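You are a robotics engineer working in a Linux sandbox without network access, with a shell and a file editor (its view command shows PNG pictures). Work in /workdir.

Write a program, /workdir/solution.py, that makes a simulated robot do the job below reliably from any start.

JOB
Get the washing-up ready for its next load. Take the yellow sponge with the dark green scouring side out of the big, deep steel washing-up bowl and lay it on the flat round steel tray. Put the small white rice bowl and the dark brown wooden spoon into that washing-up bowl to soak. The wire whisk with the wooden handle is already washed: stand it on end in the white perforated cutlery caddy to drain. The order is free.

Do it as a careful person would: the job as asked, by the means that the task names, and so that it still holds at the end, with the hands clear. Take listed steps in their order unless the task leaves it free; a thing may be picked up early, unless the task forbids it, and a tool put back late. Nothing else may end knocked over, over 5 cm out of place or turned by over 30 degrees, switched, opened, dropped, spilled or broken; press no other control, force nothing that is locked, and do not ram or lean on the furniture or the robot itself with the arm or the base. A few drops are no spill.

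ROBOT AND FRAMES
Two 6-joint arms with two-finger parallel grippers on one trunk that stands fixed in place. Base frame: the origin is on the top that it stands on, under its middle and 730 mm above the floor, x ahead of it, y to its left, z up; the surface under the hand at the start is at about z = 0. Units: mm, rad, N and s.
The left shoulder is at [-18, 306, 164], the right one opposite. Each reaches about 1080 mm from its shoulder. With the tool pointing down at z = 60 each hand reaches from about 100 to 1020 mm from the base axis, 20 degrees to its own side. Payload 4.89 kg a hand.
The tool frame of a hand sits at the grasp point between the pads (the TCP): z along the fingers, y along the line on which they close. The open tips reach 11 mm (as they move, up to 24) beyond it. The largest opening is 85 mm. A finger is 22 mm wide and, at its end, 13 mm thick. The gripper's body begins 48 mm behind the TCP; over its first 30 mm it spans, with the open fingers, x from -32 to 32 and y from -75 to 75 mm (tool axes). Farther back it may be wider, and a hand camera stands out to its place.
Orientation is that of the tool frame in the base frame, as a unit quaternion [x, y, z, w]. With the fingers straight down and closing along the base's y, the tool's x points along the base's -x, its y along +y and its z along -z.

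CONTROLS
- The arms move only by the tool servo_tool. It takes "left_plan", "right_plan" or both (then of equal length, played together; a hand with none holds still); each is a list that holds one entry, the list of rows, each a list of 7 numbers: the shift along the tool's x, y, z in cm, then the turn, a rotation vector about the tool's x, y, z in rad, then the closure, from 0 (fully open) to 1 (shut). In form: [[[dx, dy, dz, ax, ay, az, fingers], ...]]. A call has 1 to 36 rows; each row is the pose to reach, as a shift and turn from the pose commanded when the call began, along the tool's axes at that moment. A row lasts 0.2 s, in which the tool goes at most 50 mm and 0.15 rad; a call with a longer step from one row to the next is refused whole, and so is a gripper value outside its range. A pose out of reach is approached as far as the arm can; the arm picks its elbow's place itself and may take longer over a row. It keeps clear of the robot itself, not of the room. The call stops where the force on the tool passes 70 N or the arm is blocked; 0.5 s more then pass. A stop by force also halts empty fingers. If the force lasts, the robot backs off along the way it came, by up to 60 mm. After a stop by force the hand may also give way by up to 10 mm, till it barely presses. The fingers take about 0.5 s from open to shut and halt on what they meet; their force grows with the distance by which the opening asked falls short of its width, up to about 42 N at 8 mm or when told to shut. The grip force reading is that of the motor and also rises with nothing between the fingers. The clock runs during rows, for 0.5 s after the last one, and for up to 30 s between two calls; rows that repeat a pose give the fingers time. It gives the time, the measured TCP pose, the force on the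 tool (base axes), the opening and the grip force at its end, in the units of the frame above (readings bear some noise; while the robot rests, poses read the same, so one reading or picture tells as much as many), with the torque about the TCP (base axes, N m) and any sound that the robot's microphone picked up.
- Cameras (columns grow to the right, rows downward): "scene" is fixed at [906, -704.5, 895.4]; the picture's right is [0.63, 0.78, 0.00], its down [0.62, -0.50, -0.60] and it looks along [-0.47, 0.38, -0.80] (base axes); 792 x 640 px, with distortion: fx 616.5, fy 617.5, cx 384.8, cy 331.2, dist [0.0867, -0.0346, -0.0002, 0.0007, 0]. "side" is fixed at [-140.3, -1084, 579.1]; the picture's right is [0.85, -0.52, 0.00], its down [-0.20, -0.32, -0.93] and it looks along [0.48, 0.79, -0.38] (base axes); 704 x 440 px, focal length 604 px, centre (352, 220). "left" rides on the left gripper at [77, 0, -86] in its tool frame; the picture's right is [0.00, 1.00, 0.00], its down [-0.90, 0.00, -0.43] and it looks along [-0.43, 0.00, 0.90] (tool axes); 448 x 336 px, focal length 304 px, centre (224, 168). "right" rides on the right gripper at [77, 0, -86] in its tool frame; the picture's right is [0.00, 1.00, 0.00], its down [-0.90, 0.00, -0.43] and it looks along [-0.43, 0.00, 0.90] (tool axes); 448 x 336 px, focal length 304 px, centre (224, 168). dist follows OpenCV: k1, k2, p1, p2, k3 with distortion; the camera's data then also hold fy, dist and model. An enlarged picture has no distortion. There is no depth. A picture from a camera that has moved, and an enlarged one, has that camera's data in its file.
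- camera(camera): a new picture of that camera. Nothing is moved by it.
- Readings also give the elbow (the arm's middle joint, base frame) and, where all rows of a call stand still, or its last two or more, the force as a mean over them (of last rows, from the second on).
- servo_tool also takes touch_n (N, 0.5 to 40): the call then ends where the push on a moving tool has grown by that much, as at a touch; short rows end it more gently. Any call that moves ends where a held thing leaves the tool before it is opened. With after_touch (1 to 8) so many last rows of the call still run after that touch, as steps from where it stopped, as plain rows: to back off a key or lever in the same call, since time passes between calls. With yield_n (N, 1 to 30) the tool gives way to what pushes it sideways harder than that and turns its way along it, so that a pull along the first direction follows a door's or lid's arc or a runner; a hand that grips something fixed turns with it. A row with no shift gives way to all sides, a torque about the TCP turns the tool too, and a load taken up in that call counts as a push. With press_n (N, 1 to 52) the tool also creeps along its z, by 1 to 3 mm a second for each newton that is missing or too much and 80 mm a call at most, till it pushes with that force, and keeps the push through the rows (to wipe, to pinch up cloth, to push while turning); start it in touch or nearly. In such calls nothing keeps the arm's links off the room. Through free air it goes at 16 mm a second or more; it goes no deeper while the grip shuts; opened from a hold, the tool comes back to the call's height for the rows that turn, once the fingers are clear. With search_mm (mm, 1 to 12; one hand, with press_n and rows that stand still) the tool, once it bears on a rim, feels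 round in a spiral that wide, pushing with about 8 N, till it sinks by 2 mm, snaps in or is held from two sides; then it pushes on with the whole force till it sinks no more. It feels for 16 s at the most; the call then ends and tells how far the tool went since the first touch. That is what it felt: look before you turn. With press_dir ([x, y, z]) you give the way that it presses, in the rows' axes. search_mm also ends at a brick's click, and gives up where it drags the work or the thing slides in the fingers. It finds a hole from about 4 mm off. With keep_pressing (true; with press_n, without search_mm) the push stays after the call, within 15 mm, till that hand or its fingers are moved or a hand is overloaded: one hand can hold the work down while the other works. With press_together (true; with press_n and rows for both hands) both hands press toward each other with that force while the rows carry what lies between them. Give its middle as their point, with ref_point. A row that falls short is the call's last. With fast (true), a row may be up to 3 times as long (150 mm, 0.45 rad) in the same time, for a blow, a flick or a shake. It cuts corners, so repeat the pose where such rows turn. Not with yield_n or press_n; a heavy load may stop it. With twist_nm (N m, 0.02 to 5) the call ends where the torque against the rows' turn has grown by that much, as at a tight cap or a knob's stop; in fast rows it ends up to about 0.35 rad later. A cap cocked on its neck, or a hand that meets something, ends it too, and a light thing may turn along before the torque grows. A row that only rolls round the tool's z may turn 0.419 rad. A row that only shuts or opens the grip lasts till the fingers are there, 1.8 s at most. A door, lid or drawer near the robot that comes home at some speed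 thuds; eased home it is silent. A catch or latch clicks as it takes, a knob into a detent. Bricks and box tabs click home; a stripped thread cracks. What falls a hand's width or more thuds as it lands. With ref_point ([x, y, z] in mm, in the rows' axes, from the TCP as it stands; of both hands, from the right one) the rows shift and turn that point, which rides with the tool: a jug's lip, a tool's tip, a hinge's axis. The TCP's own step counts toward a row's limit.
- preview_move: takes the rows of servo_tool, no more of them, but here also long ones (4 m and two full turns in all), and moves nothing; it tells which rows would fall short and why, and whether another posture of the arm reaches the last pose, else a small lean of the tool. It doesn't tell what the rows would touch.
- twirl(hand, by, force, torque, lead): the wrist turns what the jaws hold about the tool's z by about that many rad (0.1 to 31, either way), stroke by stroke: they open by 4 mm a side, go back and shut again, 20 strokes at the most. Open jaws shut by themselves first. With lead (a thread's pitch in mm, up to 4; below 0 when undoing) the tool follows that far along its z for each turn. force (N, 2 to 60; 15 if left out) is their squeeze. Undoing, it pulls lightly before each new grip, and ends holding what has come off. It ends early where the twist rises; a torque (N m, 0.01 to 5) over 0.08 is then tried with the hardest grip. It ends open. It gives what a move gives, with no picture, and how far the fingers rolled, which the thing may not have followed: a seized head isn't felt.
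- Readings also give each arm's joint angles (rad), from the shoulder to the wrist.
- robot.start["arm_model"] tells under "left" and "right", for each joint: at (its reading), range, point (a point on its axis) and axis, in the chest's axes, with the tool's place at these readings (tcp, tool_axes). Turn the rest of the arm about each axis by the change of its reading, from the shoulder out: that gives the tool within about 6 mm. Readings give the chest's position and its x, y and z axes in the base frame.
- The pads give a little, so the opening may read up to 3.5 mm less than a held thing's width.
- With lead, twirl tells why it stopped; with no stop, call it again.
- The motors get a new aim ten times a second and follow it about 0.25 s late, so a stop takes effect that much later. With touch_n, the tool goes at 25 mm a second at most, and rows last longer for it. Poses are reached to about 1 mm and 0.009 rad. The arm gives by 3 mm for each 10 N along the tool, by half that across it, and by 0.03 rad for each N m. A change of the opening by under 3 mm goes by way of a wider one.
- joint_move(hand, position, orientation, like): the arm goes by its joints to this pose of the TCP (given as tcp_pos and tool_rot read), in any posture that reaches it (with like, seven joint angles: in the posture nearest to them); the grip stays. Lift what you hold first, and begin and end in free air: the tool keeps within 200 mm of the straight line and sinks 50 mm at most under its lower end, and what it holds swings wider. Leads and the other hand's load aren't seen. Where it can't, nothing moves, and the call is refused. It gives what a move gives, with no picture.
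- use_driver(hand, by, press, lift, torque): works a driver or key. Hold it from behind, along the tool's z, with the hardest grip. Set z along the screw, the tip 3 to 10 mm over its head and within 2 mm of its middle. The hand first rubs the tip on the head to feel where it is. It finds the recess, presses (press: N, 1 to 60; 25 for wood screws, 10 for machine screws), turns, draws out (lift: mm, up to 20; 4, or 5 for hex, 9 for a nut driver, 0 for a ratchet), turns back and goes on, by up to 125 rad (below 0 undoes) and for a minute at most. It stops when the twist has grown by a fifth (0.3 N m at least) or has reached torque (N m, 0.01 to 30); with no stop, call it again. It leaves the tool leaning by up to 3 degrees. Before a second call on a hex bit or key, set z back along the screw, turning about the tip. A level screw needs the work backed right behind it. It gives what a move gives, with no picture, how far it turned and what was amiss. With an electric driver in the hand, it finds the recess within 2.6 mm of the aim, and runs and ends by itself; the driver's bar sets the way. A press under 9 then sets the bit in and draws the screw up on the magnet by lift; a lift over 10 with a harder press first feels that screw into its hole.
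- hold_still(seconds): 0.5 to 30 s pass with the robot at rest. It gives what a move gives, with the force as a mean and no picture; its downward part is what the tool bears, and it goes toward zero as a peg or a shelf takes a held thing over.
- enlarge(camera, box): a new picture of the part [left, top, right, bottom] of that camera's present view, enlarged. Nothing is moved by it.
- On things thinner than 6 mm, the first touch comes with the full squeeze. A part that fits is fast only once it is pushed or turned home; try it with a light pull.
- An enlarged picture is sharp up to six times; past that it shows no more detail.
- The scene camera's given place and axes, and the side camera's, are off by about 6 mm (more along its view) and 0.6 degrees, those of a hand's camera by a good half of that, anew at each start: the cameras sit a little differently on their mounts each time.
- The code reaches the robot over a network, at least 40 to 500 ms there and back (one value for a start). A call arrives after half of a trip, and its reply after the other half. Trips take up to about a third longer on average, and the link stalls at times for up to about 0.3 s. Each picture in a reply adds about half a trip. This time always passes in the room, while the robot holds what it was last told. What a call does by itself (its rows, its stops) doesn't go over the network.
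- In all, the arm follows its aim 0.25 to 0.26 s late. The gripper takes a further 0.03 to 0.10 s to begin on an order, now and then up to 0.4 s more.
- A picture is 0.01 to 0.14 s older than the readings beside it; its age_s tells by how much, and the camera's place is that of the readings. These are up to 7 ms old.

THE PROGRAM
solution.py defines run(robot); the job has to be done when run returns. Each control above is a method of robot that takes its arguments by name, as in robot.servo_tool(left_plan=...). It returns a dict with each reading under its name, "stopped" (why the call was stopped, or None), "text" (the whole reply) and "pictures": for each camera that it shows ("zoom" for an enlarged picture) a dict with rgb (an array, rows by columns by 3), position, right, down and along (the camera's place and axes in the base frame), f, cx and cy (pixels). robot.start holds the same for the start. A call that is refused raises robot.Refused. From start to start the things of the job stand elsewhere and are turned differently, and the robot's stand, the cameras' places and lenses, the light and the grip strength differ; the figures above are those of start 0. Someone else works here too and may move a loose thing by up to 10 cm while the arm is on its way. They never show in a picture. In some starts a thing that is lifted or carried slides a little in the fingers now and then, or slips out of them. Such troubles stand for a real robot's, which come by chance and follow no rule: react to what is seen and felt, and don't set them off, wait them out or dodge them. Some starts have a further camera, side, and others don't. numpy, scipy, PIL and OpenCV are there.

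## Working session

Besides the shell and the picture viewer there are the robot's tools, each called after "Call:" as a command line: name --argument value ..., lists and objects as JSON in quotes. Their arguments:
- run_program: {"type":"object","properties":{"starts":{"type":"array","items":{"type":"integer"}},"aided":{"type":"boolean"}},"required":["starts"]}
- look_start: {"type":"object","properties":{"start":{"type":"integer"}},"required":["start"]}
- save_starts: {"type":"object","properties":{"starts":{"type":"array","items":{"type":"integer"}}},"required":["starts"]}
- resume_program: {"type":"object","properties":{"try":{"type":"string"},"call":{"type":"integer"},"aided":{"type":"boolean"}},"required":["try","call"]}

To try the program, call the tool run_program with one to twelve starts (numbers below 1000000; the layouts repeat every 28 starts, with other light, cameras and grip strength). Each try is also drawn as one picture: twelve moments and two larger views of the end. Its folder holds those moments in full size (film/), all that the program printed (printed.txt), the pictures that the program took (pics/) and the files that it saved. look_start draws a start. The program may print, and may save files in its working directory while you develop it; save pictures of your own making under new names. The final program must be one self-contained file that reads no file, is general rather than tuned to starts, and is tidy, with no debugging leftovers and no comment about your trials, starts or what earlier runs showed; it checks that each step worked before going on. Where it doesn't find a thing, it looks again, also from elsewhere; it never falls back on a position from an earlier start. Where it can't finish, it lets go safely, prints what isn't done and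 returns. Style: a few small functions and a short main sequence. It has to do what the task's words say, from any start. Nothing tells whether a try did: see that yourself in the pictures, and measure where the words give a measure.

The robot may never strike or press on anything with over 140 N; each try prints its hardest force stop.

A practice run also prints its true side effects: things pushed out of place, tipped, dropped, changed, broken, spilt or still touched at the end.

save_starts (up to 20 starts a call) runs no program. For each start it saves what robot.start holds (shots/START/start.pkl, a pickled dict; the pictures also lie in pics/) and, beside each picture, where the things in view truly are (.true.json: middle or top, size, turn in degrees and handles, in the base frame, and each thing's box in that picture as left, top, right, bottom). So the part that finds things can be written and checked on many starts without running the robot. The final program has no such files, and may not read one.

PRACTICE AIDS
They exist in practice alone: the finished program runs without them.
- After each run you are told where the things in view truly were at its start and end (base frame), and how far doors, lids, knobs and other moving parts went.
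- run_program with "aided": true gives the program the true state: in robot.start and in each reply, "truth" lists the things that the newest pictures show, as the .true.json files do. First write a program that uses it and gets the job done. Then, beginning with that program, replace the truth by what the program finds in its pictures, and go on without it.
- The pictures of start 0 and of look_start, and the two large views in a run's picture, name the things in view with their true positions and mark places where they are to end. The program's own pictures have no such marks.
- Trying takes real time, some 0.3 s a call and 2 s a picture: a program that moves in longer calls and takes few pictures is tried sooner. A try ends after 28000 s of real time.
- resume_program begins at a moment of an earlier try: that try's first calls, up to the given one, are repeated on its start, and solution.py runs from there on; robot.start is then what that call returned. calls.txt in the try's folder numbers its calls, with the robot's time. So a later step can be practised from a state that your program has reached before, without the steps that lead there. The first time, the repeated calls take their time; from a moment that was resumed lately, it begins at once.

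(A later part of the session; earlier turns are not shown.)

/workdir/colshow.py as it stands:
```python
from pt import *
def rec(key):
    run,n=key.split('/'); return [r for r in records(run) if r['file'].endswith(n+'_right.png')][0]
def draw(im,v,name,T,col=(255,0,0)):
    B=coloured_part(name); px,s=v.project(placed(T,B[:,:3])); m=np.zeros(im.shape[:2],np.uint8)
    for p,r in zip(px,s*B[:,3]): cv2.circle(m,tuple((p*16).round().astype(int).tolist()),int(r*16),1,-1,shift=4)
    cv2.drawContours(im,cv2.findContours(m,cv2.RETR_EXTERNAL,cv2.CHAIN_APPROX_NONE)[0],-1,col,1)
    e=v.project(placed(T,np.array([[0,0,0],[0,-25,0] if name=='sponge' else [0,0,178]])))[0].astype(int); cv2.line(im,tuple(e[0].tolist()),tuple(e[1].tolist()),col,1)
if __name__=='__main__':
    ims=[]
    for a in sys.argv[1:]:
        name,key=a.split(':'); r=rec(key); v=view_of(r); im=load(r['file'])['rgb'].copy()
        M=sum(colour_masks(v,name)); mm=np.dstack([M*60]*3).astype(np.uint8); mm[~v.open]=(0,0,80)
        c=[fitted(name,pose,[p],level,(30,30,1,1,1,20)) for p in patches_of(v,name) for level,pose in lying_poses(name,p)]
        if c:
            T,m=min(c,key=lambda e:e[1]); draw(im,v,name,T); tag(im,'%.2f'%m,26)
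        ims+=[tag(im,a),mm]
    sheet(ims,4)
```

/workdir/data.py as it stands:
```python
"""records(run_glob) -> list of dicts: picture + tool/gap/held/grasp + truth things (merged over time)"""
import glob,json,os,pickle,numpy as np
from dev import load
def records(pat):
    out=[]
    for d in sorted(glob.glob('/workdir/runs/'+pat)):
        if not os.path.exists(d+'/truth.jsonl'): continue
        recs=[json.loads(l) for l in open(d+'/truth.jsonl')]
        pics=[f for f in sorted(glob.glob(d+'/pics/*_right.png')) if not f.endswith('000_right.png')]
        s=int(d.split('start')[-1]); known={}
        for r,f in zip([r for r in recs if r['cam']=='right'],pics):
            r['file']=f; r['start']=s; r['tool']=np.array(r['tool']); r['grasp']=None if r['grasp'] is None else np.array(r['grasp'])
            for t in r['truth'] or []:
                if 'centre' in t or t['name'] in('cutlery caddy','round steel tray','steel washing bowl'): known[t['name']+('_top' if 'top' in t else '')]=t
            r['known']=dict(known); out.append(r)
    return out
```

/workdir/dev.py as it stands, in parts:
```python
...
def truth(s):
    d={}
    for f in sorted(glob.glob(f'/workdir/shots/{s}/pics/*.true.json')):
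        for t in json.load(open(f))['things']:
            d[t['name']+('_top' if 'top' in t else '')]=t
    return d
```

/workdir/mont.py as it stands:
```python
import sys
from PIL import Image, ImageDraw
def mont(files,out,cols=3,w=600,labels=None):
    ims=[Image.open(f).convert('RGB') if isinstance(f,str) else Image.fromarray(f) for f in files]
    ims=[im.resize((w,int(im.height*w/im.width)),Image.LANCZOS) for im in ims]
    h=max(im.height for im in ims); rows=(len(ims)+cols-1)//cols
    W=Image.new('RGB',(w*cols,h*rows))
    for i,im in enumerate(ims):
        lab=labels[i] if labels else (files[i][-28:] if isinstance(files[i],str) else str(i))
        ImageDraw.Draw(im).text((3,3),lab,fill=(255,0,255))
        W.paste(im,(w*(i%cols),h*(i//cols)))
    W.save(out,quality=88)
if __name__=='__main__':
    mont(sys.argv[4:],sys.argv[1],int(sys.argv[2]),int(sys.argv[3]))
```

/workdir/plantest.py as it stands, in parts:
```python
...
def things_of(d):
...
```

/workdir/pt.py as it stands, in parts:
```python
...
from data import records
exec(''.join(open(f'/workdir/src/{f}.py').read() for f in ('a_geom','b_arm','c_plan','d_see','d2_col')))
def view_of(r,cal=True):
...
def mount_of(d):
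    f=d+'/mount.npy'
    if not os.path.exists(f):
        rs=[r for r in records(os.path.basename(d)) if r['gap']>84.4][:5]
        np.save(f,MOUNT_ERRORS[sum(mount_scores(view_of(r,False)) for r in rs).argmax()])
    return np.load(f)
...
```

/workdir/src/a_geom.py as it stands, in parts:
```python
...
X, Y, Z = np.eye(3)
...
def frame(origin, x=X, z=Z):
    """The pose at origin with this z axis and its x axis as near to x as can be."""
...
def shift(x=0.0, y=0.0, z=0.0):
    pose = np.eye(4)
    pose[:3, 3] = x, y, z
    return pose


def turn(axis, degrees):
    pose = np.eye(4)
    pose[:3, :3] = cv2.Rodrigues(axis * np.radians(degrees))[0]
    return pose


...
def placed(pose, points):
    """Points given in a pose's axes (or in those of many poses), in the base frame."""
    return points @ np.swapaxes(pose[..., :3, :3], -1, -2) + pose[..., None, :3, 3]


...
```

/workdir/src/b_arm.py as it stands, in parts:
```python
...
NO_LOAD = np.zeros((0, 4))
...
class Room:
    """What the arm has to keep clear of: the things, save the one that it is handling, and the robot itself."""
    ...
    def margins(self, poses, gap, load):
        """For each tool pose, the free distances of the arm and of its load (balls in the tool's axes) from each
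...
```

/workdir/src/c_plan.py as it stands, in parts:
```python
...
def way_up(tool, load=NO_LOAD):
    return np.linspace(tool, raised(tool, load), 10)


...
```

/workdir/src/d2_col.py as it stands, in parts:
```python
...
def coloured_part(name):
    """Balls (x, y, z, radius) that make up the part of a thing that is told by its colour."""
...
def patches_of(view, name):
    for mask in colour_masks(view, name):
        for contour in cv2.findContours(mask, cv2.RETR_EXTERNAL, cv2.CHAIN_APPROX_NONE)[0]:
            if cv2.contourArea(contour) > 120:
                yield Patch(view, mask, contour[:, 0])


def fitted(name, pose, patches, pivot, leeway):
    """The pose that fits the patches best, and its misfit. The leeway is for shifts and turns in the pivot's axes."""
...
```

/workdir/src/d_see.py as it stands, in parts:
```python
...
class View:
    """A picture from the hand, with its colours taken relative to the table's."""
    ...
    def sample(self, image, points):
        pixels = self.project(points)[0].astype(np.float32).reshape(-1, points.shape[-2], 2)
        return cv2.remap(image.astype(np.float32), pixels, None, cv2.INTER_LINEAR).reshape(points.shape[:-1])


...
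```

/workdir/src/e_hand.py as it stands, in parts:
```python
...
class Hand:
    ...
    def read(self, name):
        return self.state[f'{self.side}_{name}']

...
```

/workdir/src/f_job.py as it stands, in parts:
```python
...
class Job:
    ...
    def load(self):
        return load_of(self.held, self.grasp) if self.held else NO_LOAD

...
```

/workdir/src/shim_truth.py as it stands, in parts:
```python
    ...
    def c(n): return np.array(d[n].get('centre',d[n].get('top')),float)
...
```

```bash
cd /workdir; export OMP_NUM_THREADS=1 OPENBLAS_NUM_THREADS=1; cat > /tmp/t5.py <<'E'
import sys; sys.path.insert(0,'/workdir')
from pt import *
for r in records('015_*')+records('016_*')+records('014_start13')+records('014_start12'):
    name=r['held']
    if name not in('whisk','spoon'): continue
    v=View(load(r['file']),mount_of(r['file'].split('/pics')[0]),round(r['gap']),NO_LOAD)
    T=v.tool@np.linalg.inv(r['grasp']); e=[t for t in r['truth'] if name in t['name']]
    if not e: continue
    B=placed(T,coloured_part(name)[:,:3]); c=[]
    for p in patches_of(v,name):
        if len(p.outline)>15 and (v.sample(p.away,B)<3)[v.sample(v.inner,B)>.5].mean()>.5:
            c.append(fitted(name,T,[p],v.tool@shift(z=18),(2,.3,2,.5,8,.5)))
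    mid=(89 if name=='whisk' else 100)*Z[None]
    tr=((np.array(e[0]['centre'])-v.tool[:3,3])@v.tool[:3,:3]); ex=placed(np.linalg.inv(r['grasp']),mid)[0]
    s=''
    for P,m in sorted(c,key=lambda e:e[1])[:2]: s+=' | %.2f %s'%(m,(placed(np.linalg.inv(v.tool)@P,mid)[0]-tr).round().astype(int))
    print(r['file'][14:-10].replace('/pics',''),name,'prior err',(ex-tr).round().astype(int),s)
E
python3 /tmp/t5.py 2>/dev/null
```

```text
015_start1/022 whisk prior err [ 0 -2 -1]  | 0.18 [ 1 -1 -3] | 0.21 [ 2 -1 -5]
015_start1/024 whisk prior err [ 0 -2 -2]  | 0.14 [ 2 -1 -4] | 0.15 [ 2 -1 -2]
015_start1/027 whisk prior err [ 0 -1 -3]  | 0.15 [ 0  0 -3] | 0.17 [ 1  0 -4]
015_start1/031 whisk prior err [ 2  1 -3]  | 1.19 [  7   0 -63] | 1.41 [  31    0 -112]
015_start1/033 whisk prior err [ 1  1 -2]  | 0.38 [-17  -1 -62] | 0.40 [-16  -1 -67]
015_start1/038 whisk prior err [ 1  2 -2] 
015_start2/022 whisk prior err [ 2 -1 -1]  | 0.16 [ 4  0 -2] | 0.18 [ 4  0 -3]
015_start2/024 whisk prior err [ 6  1 -6]  | 0.14 [ 5  0 -4] | 0.14 [ 5  0 -3]
015_start2/027 whisk prior err [ 7  0 -8]  | 0.22 [ 3 -1 -3] | 0.26 [ 3 -1 -5]
015_start2/031 whisk prior err [ 6  2 -7]  | 0.43 [ -5   0 -84] | 0.52 [ -8   0 -83]
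015_start2/033 whisk prior err [ 7  3 -8]  | 0.44 [ -4   2 -82] | 0.46 [ -4   2 -85]
015_start2/038 whisk prior err [ 7  3 -8]  | 0.49 [ -3   2 -90] | 0.50 [ -4   2 -87]
015_start5/022 whisk prior err [ 2 -1 -1]  | 0.19 [ 3  0 -2] | 0.21 [ 3  0 -4]
015_start5/024 whisk prior err [ 2 -1 -2]  | 0.14 [ 3 -1 -4] | 0.15 [ 3 -1 -5]
015_start5/027 whisk prior err [ 0 -1 -2]  | 0.16 [ 1 -1 -3] | 0.17 [ 1 -1 -4]
015_start5/031 whisk prior err [ 0  2 -2]  | 0.29 [ 0  3 -2] | 0.45 [-17   2 -92]
015_start5/033 whisk prior err [ 0  2 -1]  | 0.17 [ 1  2 -2] | 0.17 [ 2  2 -3]
015_start5/038 whisk prior err [ 0  2 -2] 
015_start6/023 whisk prior err [ 0  1 -2]  | 0.20 [ 2  2 -4] | 0.23 [ 2  2 -6]
015_start6/025 whisk prior err [ 0  1 -2]  | 0.19 [ 2  2 -4] | 0.20 [ 2  2 -6]
015_start6/028 whisk prior err [-1  0 -2]  | 0.24 [ 0  1 -5] | 0.25 [ 0  1 -6]
015_start6/031 whisk prior err [ 1  1 -2]  | 0.41 [ 0  3 -1] | 0.62 [ -3   1 -70]
015_start6/033 whisk prior err [ 2  1 -2]  | 0.27 [1 2 0] | 0.63 [-10   2 -76]
015_start6/039 whisk prior err [ 1  2 -2] 
015_start9/023 whisk prior err [-2 -2 -1]  | 0.49 [-1 -3 -2] | 0.55 [ 0 -2 -2]
015_start9/025 whisk prior err [-2 -2 -1]  | 0.43 [-2 -2 -3] | 0.44 [-2 -2 -3]
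015_start9/028 whisk prior err [-1 -3 -1]  | 0.54 [ 1 -3 -2] | 0.62 [ 2 -3 -2]
015_start9/030 whisk prior err [ 0 -1 -2]  | 0.58 [-2 -3 -1] | 0.58 [-1 -3 -2]
015_start9/033 whisk prior err [ 5 -1  7] 
015_start9/038 whisk prior err [ 5 -2  7] 
016_start2/022 whisk prior err [ 2 -1 -1]  | 0.17 [ 4  0 -3] | 0.21 [ 4  0 -5]
016_start2/024 whisk prior err [ 5  0 -4]  | 0.16 [ 5  0 -2] | 0.16 [ 5  0 -4]
016_start2/027 whisk prior err [ 5  0 -4]  | 0.15 [ 5  0 -3] | 0.16 [ 5  0 -2]
016_start2/039 whisk prior err [ 2  0 -1]  | 0.18 [ 4  1 -3] | 0.19 [ 4  1 -3]
016_start2/041 whisk prior err [ 2 -1 -1]  | 0.17 [ 4  0 -5] | 0.17 [ 3  0 -2]
016_start2/044 whisk prior err [ 1 -1 -1]  | 0.19 [ 3  0 -3] | 0.21 [ 3  0 -4]
016_start2/056 whisk prior err [ 2 -1  0]  | 0.21 [ 3  0 -3] | 0.26 [ 3  0 -5]
016_start2/058 whisk prior err [ 37   9 -37]  | 0.63 [ 12   2 -28]
016_start2/061 whisk prior err [ 37   9 -37] 
016_start6/024 whisk prior err [ 0  2 -2]  | 0.13 [ 1  2 -2] | 0.15 [ 2  2 -6]
016_start6/026 whisk prior err [ 0  3 -2]  | 0.12 [ 1  3 -2] | 0.16 [ 2  3 -4]
016_start6/029 whisk prior err [ 0  3 -2]  | 0.13 [ 2  3 -2] | 0.13 [ 2  3 -3]
016_start6/041 whisk prior err [ 0  1 -2]  | 0.19 [ 1  2 -4] | 0.23 [ 1  2 -6]
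016_start6/043 whisk prior err [ 1  2 -2]  | 0.17 [ 2  3 -3] | 0.19 [ 2  3 -5]
016_start6/046 whisk prior err [ 1  2 -2]  | 0.17 [ 1  3 -2] | 0.19 [ 1  3 -4]
016_start6/058 whisk prior err [ 0  2 -2]  | 0.22 [ 1  2 -4] | 0.25 [ 1  2 -6]
016_start6/060 whisk prior err [ 0  2 -2]  | 0.22 [ 1  3 -3] | 0.24 [ 1  3 -4]
016_start6/063 whisk prior err [ 0  3 -2]  | 0.21 [ 0  3 -3] | 0.24 [ 0  3 -5]
016_start6/073 whisk prior err [ 16   3 -24]  | 0.16 [  4   4 -12] | 0.18 [  4   4 -13]
016_start6/076 whisk prior err [ 45   1 -65]  | 0.45 [ 16   3 -47] | 0.45 [ 16   3 -48]
016_start6/079 whisk prior err [ 45   1 -65]  | 0.36 [  23    1 -180] | 0.39 [  23    1 -179]
016_start6/089 whisk prior err [ 11   2 -39]  | 0.26 [ -19    2 -114] | 0.30 [ -19    2 -116]
016_start6/091 whisk prior err [ 24   1 -87]  | 0.19 [  -6    2 -162] | 0.23 [  -6    2 -163]
016_start6/094 whisk prior err [ 24   2 -87]  | 0.19 [  -6    2 -162] | 0.23 [  -6    2 -163]
016_start6/104 whisk prior err [ 6  2 -8]  | 1.04 [ -1   2 -70] | 1.85 [  3   2 -74]
016_start6/106 whisk prior err [ 33   2 -48]  | 2.66 [   8    6 -146] | 5.08 [ 32   2 -48]
016_start6/109 whisk prior err [ 33   2 -48]  | 1.29 [  22    1 -111] | 2.69 [   6    5 -146]
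014_start13/056 whisk prior err [ 0 -2 -2]  | 0.20 [ 1 -2 -4] | 0.21 [ 2 -2 -6]
014_start13/058 whisk prior err [  5  -1 -13]  | 0.10 [ 1 -1 -4] | 0.11 [ 2 -1 -8]
014_start13/061 whisk prior err [  6  -2 -12]  | 0.11 [ 3 -2 -6] | 0.13 [  5  -2 -14]
014_start13/065 whisk prior err [  6  -1 -11]  | 1.42 [ 2 -1 -3] | 1.42 [ 3 -1 -5]
014_start13/068 whisk prior err [  6  -2 -11]  | 2.14 [ 1 -2  2] | 2.49 [  33    4 -140]
014_start13/073 whisk prior err [  6  -1 -11]  | 1.62 [  36   -1 -147] | 1.95 [ 0 -1 -6]
014_start13/093 spoon prior err [ 1 -1  0]  | 0.02 [ 2 -1 -2] | 0.04 [ 5 -1 -9]
014_start13/095 spoon prior err [ 39  -1 -41]  | 0.26 [  23   -1 -142] | 0.30 [  22   -1 -138]
014_start13/098 spoon prior err [ 22  -1 -30]  | 0.13 [ 18  -1 -21] | 0.16 [ 16  -1 -18]
014_start13/100 spoon prior err [ 22  -1 -30]  | 0.11 [ 15  -1 -17] | 0.17 [ 14  -1 -16]
014_start13/105 spoon prior err [ 1 -1  2]  | 0.02 [ 1 -1  1] | 0.02 [ 1 -1  3]
014_start12/055 whisk prior err [ 2  0 -1]  | 0.09 [4 0 1] | 0.11 [ 4  0 -1]
014_start12/057 whisk prior err [ 2  0 -1]  | 0.11 [4 0 0] | 0.12 [ 5  0 -3]
014_start12/060 whisk prior err [ 4 -1 -4]  | 0.16 [ 4 -2  1] | 0.22 [ 11  -2 -23]
014_start12/064 whisk prior err [ 1 -3 -4]  | 1.84 [ 2 -3 -4] | 1.86 [ 2 -3 -2]
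014_start12/066 whisk prior err [ 1 -4 -4]  | 2.45 [ 1 -4  3] | 2.53 [ 1 -4  2]
014_start12/072 whisk prior err [ 2 -3 -5]  | 1.84 [ 3 -4 -4] | 1.98 [-2 -4  4]
014_start12/090 spoon prior err [-2 -2  1]  | 0.04 [-1 -2  1] | 0.08 [-2 -2  1]
014_start12/092 spoon prior err [-3 -1 -1]  | 0.02 [-2 -1 -2] | 0.07 [-3 -1 -2]
014_start12/095 spoon prior err [-2  0 -1]  | 0.01 [-2  0 -1] | 0.02 [-1  0 -1]
014_start12/097 spoon prior err [  39   21 -131] 
```

```bash
cd /workdir
cat plantest.py; python3 mont.py /tmp/m.png 3 600 shots/{4,17,10,12,3,21}/pics/000_scene.png
```

```text
import sys,time,numpy as np
from dev import truth
exec(''.join(open(f'/workdir/src/{f}.py').read() for f in ('a_geom','b_arm','c_plan')))
def things_of(d):
    t={}
    def c(n): return np.array(d[n].get('centre',d[n].get('top')),float)
    t['basin']=shift(*(c('steel washing bowl_top')[:2]+[0,20]))
    t['tray']=shift(*c('round steel tray_top')[:2])
    if 'cutlery caddy_top' in d: t['caddy']=shift(*c('cutlery caddy_top')[:2])@turn(Z,d['cutlery caddy_top']['yaw'])
    else: t['caddy']=shift(*c('cutlery caddy')[:2])@turn(Z,d['cutlery caddy']['yaw'])@shift(-5)
    t['bowl']=shift(*c('rice bowl')[:2])
    for k,n,L,z in (('spoon','wooden eating spoon',200,3),('whisk','wire egg whisk',178,8.5)):
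        a=np.radians(d[n]['yaw']);u=np.array([np.cos(a),np.sin(a),0])
        t[k]=frame(np.r_[c(n)[:2],z]-u*L/2,Z,u)
    t['sponge']=shift(*c('scouring sponge')[:2],40)
    return t
def clutter_free(d,poses,gap,load):
    best=(999,'')
    b=np.vstack([load,hand_balls(gap)]); P=placed(poses,b[:,:3])
    for n,t in d.items():
        if any(k in n for k in('washing','tray','caddy','rice','spoon','whisk','scouring')) or 'centre' not in t or 'size' not in t: continue
        T=shift(*t['centre'])@turn(Z,t['yaw']); q=np.abs((P-T[:3,3])@T[:3,:3])-np.array(t['size'])/2
        if t['size'][2]<15: continue
        best=min(best,(int((length(np.maximum(q,0))-b[:,3]).min()),n))
    return best
def test(t,d=None):
    out=[]; todo=list(DESTINATION)
    while todo:
        t0=time.time()
        for name in todo:
            cost,g,gap=choose_grasp(name,t)
            if g is not None: break
        else: out.append(f'NONE {todo}'); break
        todo.remove(name)
        o=Room(t,name); tool=t[name]@g; load=load_of(name,g)
        c,pl=best_place(name,t,g,gap,tool)
        f=o.margins(way_up(tool),gap,NO_LOAD).min(); cl=''
        try:
            r=o.route(raised(tool,load),raised(pl,load),gap,load)
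            if d:
                cl=clutter_free(d,np.concatenate([straight(tool,r[0],10),r,straight(r[-1],pl,10)]),gap,load); cl=cl if cl[0]<50 else ''
            r=len(r)
        except Retry: r='NOROUTE'
        out.append(f"{name} c{cost:.0f} t{np.degrees(np.arccos(-tool[2,2])):.0f} f{f:.0f}|t{np.degrees(np.arccos(-pl[2,2])):.0f} f{o.margins(pl,gap,NO_LOAD).min():.0f} r{r} {time.time()-t0:.0f}s{cl}")
        t[name]=pl@np.linalg.inv(g)
        if name=='sponge': t[name]=shift(*t['tray'][:2,3],19)@turn(X,90)
        if name=='spoon':
            m=placed(t[name],np.array([[0,0,100.]]))[0]; u=unit(t[name][:3,2]*(1,1,0)); t[name]=frame(np.r_[m[:2],6]-100*u,Z,u)
        if name=='bowl' and 'spoon' not in todo: out[-1]+=f" d{segment_distance(t['bowl'][:3,3],*placed(t['spoon'],np.array([[0,0,0],[0,0,200.]]))):.0f}"
    return out
if __name__=='__main__':
    for s in (map(int,sys.argv[1:]) if sys.argv[1:] else range(28)):
        print(s,' ; '.join(test(things_of(truth(s)),truth(s))),flush=True)
```

View /tmp/m.png

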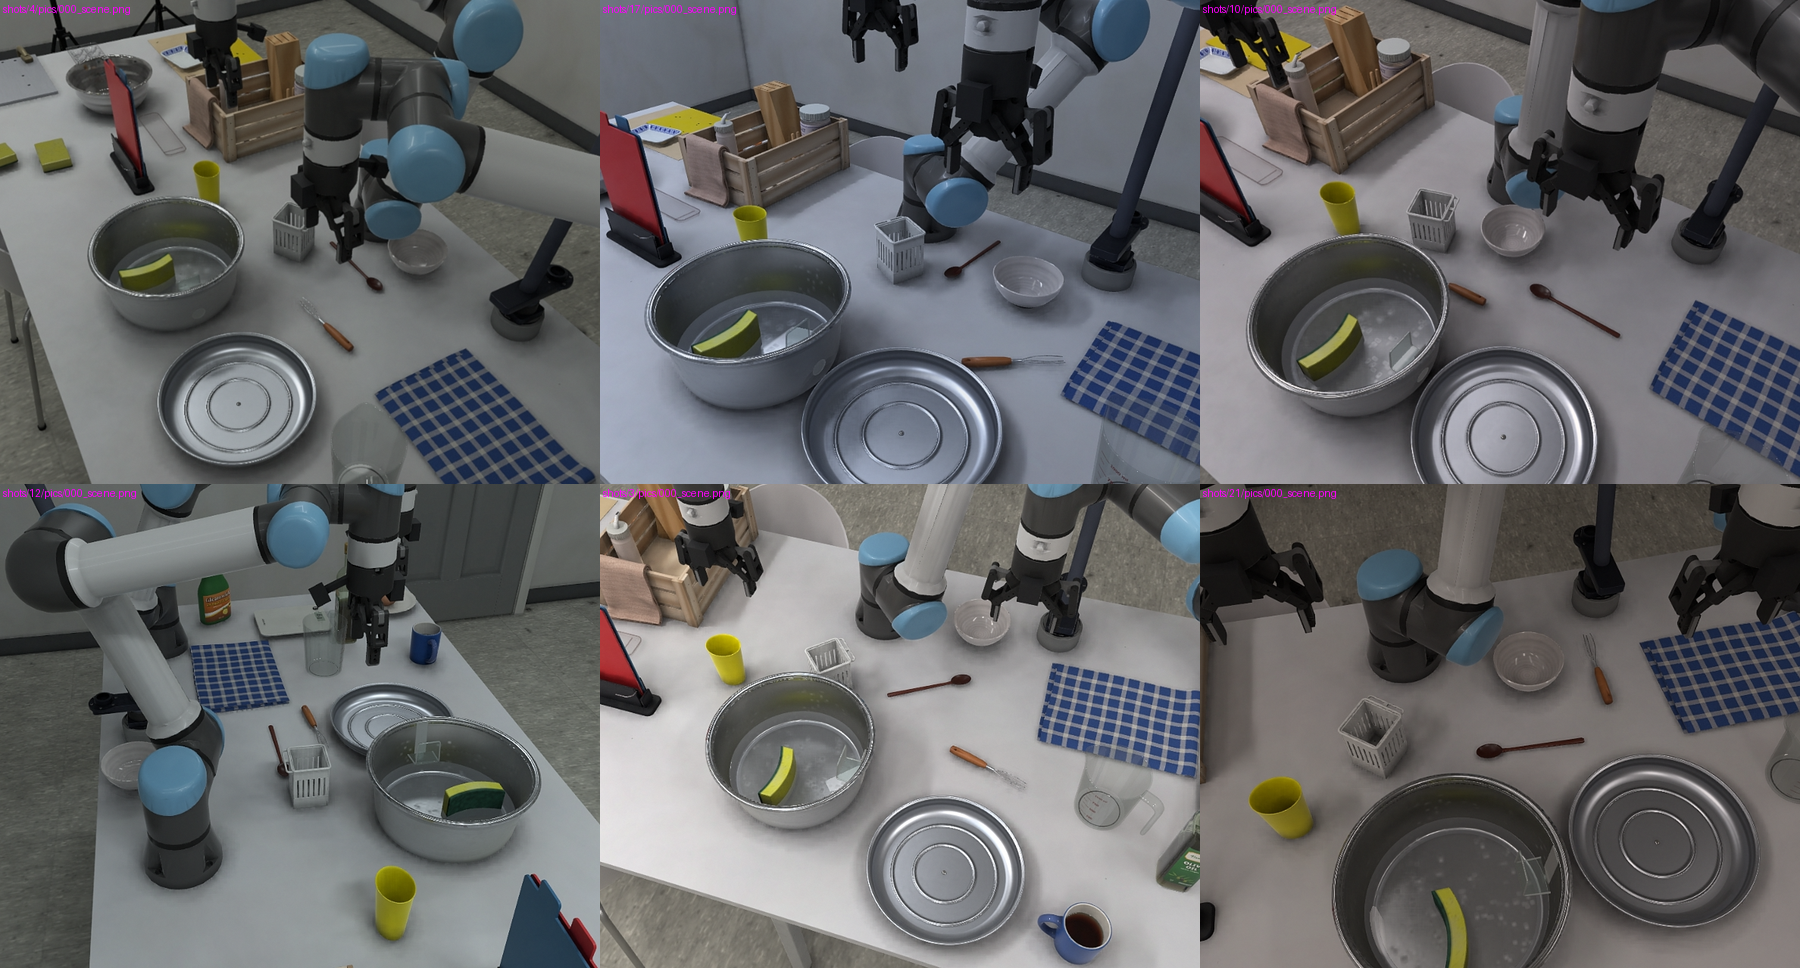

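```bash
cd /workdir; export OMP_NUM_THREADS=1 OPENBLAS_NUM_THREADS=1; cat > /tmp/t6.py <<'E'
import sys; sys.path.insert(0,'/workdir')
from plantest import *
np.set_printoptions(linewidth=200,suppress=True)
for s in (4,17):
    t=things_of(truth(s)); print(s,{k:v[:2,3].round().tolist() for k,v in t.items()},t['spoon'][:3,2].round(2))
    for drop in ([],['bowl']):
        tt={k:v for k,v in t.items() if k not in drop}
        room=Room(tt,'spoon'); print(list(room.things)); res=[]
        for along,skew,pitch,spin in product(range(15,150,20),(0,-20,20,-40,40),range(-48,49,12),(0,180)):
            tool=t['spoon']@shift(z=along)@turn(X,skew)@turn(Y,pitch)@frame(np.zeros(3),Z,-X)@turn(Z,spin)@shift(z=-19)
            m=room.margins(way_up(tool),28,NO_LOAD).min(0); res.append((m.min(),along,skew,pitch,spin,m.argmin()))
        res=np.array(sorted(res,reverse=True))
        print(res[res[:,2]==0][:3].round(),res[:3].round(),sep='\n')
E
python3 /tmp/t6.py
```

```text
4 {'basin': [595.0, -457.0], 'tray': [605.0, -99.0], 'caddy': [294.0, -438.0], 'bowl': [76.0, -248.0], 'spoon': [202.0, -415.0], 'whisk': [346.0, -102.0], 'sponge': [645.0, -471.0]} [-0.03  1.    0.  ]
['basin', 'tray', 'caddy', 'bowl', 'whisk', 'sponge']
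[[ -0. 135.   0. -24. 180.   6.]
 [ -0. 135.   0. -24.   0.   6.]
 [ -4. 135.   0. -36. 180.   6.]]
[[ 20. 135. -40. -48. 180.   0.]
 [ 20. 115. -40. -48. 180.   0.]
 [ 20.  75. -40. -48. 180.   0.]]
['basin', 'tray', 'caddy', 'whisk', 'sponge']
[[ 27. 135.   0. -36. 180.   0.]
 [ 27. 135.   0. -36.   0.   0.]
 [ 27. 115.   0. -36. 180.   0.]]
[[ 32. 135. -40. -24. 180.   0.]
 [ 32. 135. -40. -24.   0.   0.]
 [ 32. 135. -20. -24. 180.   0.]]
17 {'basin': [595.0, -407.0], 'tray': [585.0, -100.0], 'caddy': [248.0, -359.0], 'bowl': [172.0, -101.0], 'spoon': [12.0, -245.0], 'whisk': [412.0, -101.0], 'sponge': [645.0, -421.0]} [ 1.   -0.09  0.  ]
['basin', 'tray', 'caddy', 'bowl', 'whisk', 'sponge']
[[ -1.  35.   0.  48.   0.  11.]
 [ -7. 135.   0. -36. 180.  10.]
 [-12.  35.   0.  48. 180.   0.]]
[[ 27.  15. -40.  36. 180.   0.]
 [ 27.  15. -40.  36.   0.   0.]
 [ 27.  35. -40.  36. 180.   0.]]
['basin', 'tray', 'caddy', 'whisk', 'sponge']
[[ -1.  35.   0.  48.   0.  10.]
 [ -7. 135.   0. -36. 180.   9.]
 [-12.  35.   0.  48. 180.   0.]]
[[ 27.  15. -40.  36. 180.   0.]
 [ 27.  15. -40.  36.   0.   0.]
 [ 27.  35. -40.  36. 180.   0.]]
```

```bash
cd /workdir; for f in runs/01[0-6]_*/log.txt; do python3 - $f <<'E'
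import sys,re,numpy as np
L=open(sys.argv[1]).read().split('\n'); held=False
for i,l in enumerate(L):
    if 'MOVED' in l:
        nxt=' '.join(L[i:i+4])
        if 'has moved' in nxt or ('gap' in L[i-1] and re.search(r'gap (28|36|60)\.',L[i-1]) ):
            prev=[x for x in L[max(0,i-6):i] if ' gap ' in x][-3:]
            print(sys.argv[1][5:-8],l[:95]); 
            for p in prev: print('      ',p[:75])
E
done 2>&1 | head -70
```

```text
014_start16   MOVED whisk [ 388. -146.    9.] -> {'centre': [375.0, -245.0, 9.0], 'yaw': -91.0, 'tilt': 0, 
          80.5 19  [378.9, -141.5, 197.8] F [-1.2, 0.0, -0.2] gap 33.6 0.0  
          84.9 18  [388.6, -68.2, 187.1] F [-0.7, 0.1, 0.1] gap 33.9 0.0  
          90.5 22 {'touch_n': 4} [388.0, -70.3, 78.7] F [0.3, -0.3, -0.1] gap 33.6
```

```bash
cd /workdir; for f in runs/009*/log.txt runs/01[0-6]_*/log.txt; do python3 - $f <<'E'
import sys,re,numpy as np
L=open(sys.argv[1]).read().split('\n')
for i,l in enumerate(L):
    m=re.match(r"\s+MOVED (\w+) \[(.*?)\] -> \{'(?:centre|top)': \[(.*?)\]",l)
    if m:
        a=np.array(m[2].split(),float); b=np.array(m[3].split(','),float)
        if abs(a[2]-b[2])<2 and np.linalg.norm(a-b)>12 and np.linalg.norm(a-b)<110:
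            prev=[x for x in L[max(0,i-9):i] if ' gap ' in x or 'look' in x][-4:]
            print(sys.argv[1][5:-8],l[:100]); 
            for p in prev: print('      ',p[:85])
E
done 2>&1 | head -60
```

```text
009_start2   MOVED spoon [ 300. -130.    4.] -> {'centre': [290.0, -208.0, 3.0], 'yaw': -90.0, 'tilt': 0, 'foot
         look ['basin', 'tray', 'caddy', 'bowl', 'spoon', 'whisk', 'sponge']
          144.0 10 {'touch_n': 4} [299.7, -143.8, 29.7] F [-0.4, 0.3, 0.1] gap 27.8 0.1  
          145.6 10 {'touch_n': 3} [300.2, -144.3, 27.9] F [0.2, -0.4, 0.5] gap 28.4 0.2 stop
          147.1 3  [300.0, -144.2, 28.8] F [-0.9, -0.2, 2.8] gap 0.1 15.2  
014_start13   MOVED caddy [ 287. -488.   54.] -> {'centre': [274.0, -485.0, 54.0], 'yaw': 84.0, 'tilt': 0, 'foot
         look ['basin', 'tray', 'caddy', 'bowl', 'spoon', 'sponge']
          119.8 12 {'touch_n': 4} [288.9, -472.3, 163.9] F [-0.5, -0.3, 0.3] gap 17.6 43.1  
          123.5 14 {'touch_n': 4} [267.3, -447.1, 164.3] F [-0.3, -0.3, 0.2] gap 17.6 42.7  
          126.7 14 {'touch_n': 2} [267.7, -445.2, 150.2] F [0.3, 0.2, 0.4] gap 17.6 42.9 sto
014_start13   MOVED caddy [ 287. -493.    2.] -> {'top': [274.0, -490.0, 2.0], 'yaw': 85.0}
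         look ['basin', 'tray', 'caddy', 'bowl', 'whisk', 'sponge']
          165.1 10  [225.7, -289.2, 199.1] F [0.7, -1.1, 0.2] gap 9.6 43.0  
         look ['basin', 'tray', 'caddy', 'bowl', 'whisk', 'sponge']
          169.8 16  [665.9, -378.6, 269.5] F [0.1, 0.0, -0.6] gap 9.6 43.2  
014_start13   MOVED spoon [ 597. -380.    8.] -> {'centre': [591.0, -343.0, 8.0], 'yaw': -170.0, 'tilt': 0, 'foo
          257.3 12 {'touch_n': 4} [626.7, -375.7, 77.9] F [-0.4, -0.1, -1.2] gap 4.5 40.6 st
         look ['basin', 'tray', 'caddy', 'spoon', 'whisk', 'sponge']
          260.4 9  [625.7, -376.0, 222.5] F [-0.2, 0.3, -2.0] gap 4.5 39.9  
          264.1 11  [610.6, -332.1, 487.7] F [0.0, 0.2, -0.1] gap 85.2 0.1  ['heard: thud']
014_start16   MOVED whisk [ 388. -146.    9.] -> {'centre': [375.0, -245.0, 9.0], 'yaw': -91.0, 'tilt': 0, 'foot
          80.5 19  [378.9, -141.5, 197.8] F [-1.2, 0.0, -0.2] gap 33.6 0.0  
          84.9 18  [388.6, -68.2, 187.1] F [-0.7, 0.1, 0.1] gap 33.9 0.0  
         look ['basin', 'tray', 'caddy', 'bowl', 'spoon', 'whisk', 'sponge']
          90.5 22 {'touch_n': 4} [388.0, -70.3, 78.7] F [0.3, -0.3, -0.1] gap 33.6 0.0  
014_start16   MOVED spoon [ 598. -379.    8.] -> {'centre': [587.0, -327.0, 8.0], 'yaw': -177.0, 'tilt': 0, 'foo
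          291.1 12 {'touch_n': 4} [594.0, -367.6, 77.0] F [0.3, 0.6, -0.3] gap 3.2 17.9 stop
         look ['basin', 'tray', 'caddy', 'spoon', 'whisk', 'sponge']
          294.1 9  [594.5, -369.3, 222.3] F [1.1, -0.1, -2.8] gap 3.2 17.4  
          299.9 22  [590.4, -267.6, 489.6] F [-0.7, -0.1, -0.8] gap 85.2 0.2  ['heard: thud'
014_start20   MOVED spoon [225. -89.   4.] -> {'centre': [260.0, -80.0, 4.0], 'yaw': -98.0, 'tilt': 0, 'foot_top
         look ['tray', 'caddy', 'bowl', 'whisk', 'sponge']
          162.6 3  [225.8, -84.4, 166.1] F [-1.1, -0.9, 0.7] gap 35.8 0.0  
          163.8 3  [225.5, -85.0, 187.1] F [0.2, 0.1, 0.5] gap 35.8 0.0  
          168.4 18  [569.1, -304.2, 490.6] F [0.9, -0.6, 0.8] gap 85.2 0.0  
014_start20   MOVED spoon [ 592. -378.    8.] -> {'centre': [584.0, -344.0, 8.0], 'yaw': -159.0, 'tilt': 0, 'foo
          282.7 12 {'touch_n': 4} [589.4, -368.8, 79.5] F [-0.3, 0.0, -1.1] gap 3.2 26.6 sto
         look ['basin', 'tray', 'caddy', 'spoon', 'whisk', 'sponge']
          285.2 9  [591.0, -368.9, 221.7] F [-0.1, -0.4, -2.6] gap 3.2 27.0  
          290.9 23  [577.9, -275.2, 489.3] F [0.1, 0.5, 0.7] gap 84.7 0.0  ['heard: thud']
014_start5   MOVED spoon [ 244. -141.    4.] -> {'centre': [324.0, -192.0, 4.0], 'yaw': 114.0, 'tilt': 0, 'foot
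         look ['basin', 'tray', 'caddy', 'bowl', 'spoon', 'whisk', 'sponge']
          141.4 10 {'touch_n': 4} [246.0, -145.2, 31.4] F [0.5, 0.1, -0.2] gap 28.0 0.0  
          143.8 11 {'touch_n': 3} [245.1, -145.4, 23.7] F [-0.1, -0.6, 1.2] gap 28.0 0.1 sto
          145.2 3  [245.1, -145.4, 23.9] F [-0.4, 0.0, 0.7] gap 0.0 20.2  
014_start6   MOVED spoon [ 577. -486.    8.] -> {'centre': [529.0, -460.0, 8.0], 'yaw': -127.0, 'tilt': 0, 'foo
          253.9 12 {'touch_n': 4} [595.5, -462.4, 78.4] F [-0.5, -0.1, -1.2] gap 6.5 25.2 st
         look ['basin', 'tray', 'caddy', 'spoon', 'whisk', 'sponge']
          256.7 9  [597.0, -463.9, 221.5] F [0.2, 0.0, -2.4] gap 6.5 25.1  
          262.2 22  [577.6, -274.9, 489.0] F [0.8, 0.8, 1.2] gap 85.1 0.0  ['heard: thud']
014_start7   MOVED whisk [163. -89.   9.] -> {'centre': [235.0, -63.0, 9.0], 'yaw': -69.0, 'tilt': 0, 'foot_top
         look ['tray', 'caddy', 'bowl', 'spoon', 'whisk', 'sponge']
          86.7 10 {'touch_n': 4} [162.0, -49.1, 29.4] F [0.2, 0.8, -0.8] gap 33.6 0.0  
          88.9 10 {'touch_n': 3} [163.9, -50.3, 23.4] F [0.1, 0.6, 1.7] gap 33.6 0.1 stopped
          90.3 3  [164.0, -50.1, 23.8] F [0.1, 0.3, 2.1] gap 0.0 29.8  
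014_start7   MOVED spoon [ 572. -424.    8.] -> {'centre': [547.0, -434.0, 8.0], 'yaw': 117.0, 'tilt': 0, 'foot
          280.8 12 {'touch_n': 4} [550.4, -400.7, 78.3] F [0.8, 0.7, -0.3] gap 3.9 33.6 stop
         look ['basin', 'tray', 'caddy', 'spoon', 'whisk', 'sponge']
          283.4 9  [549.6, -399.6, 221.2] F [0.5, -0.2, -2.5] gap 3.9 33.6  
          286.9 12  [579.8, -325.8, 488.7] F [0.2, -0.6, -0.7] gap 85.3 0.0  ['heard: thud']
```

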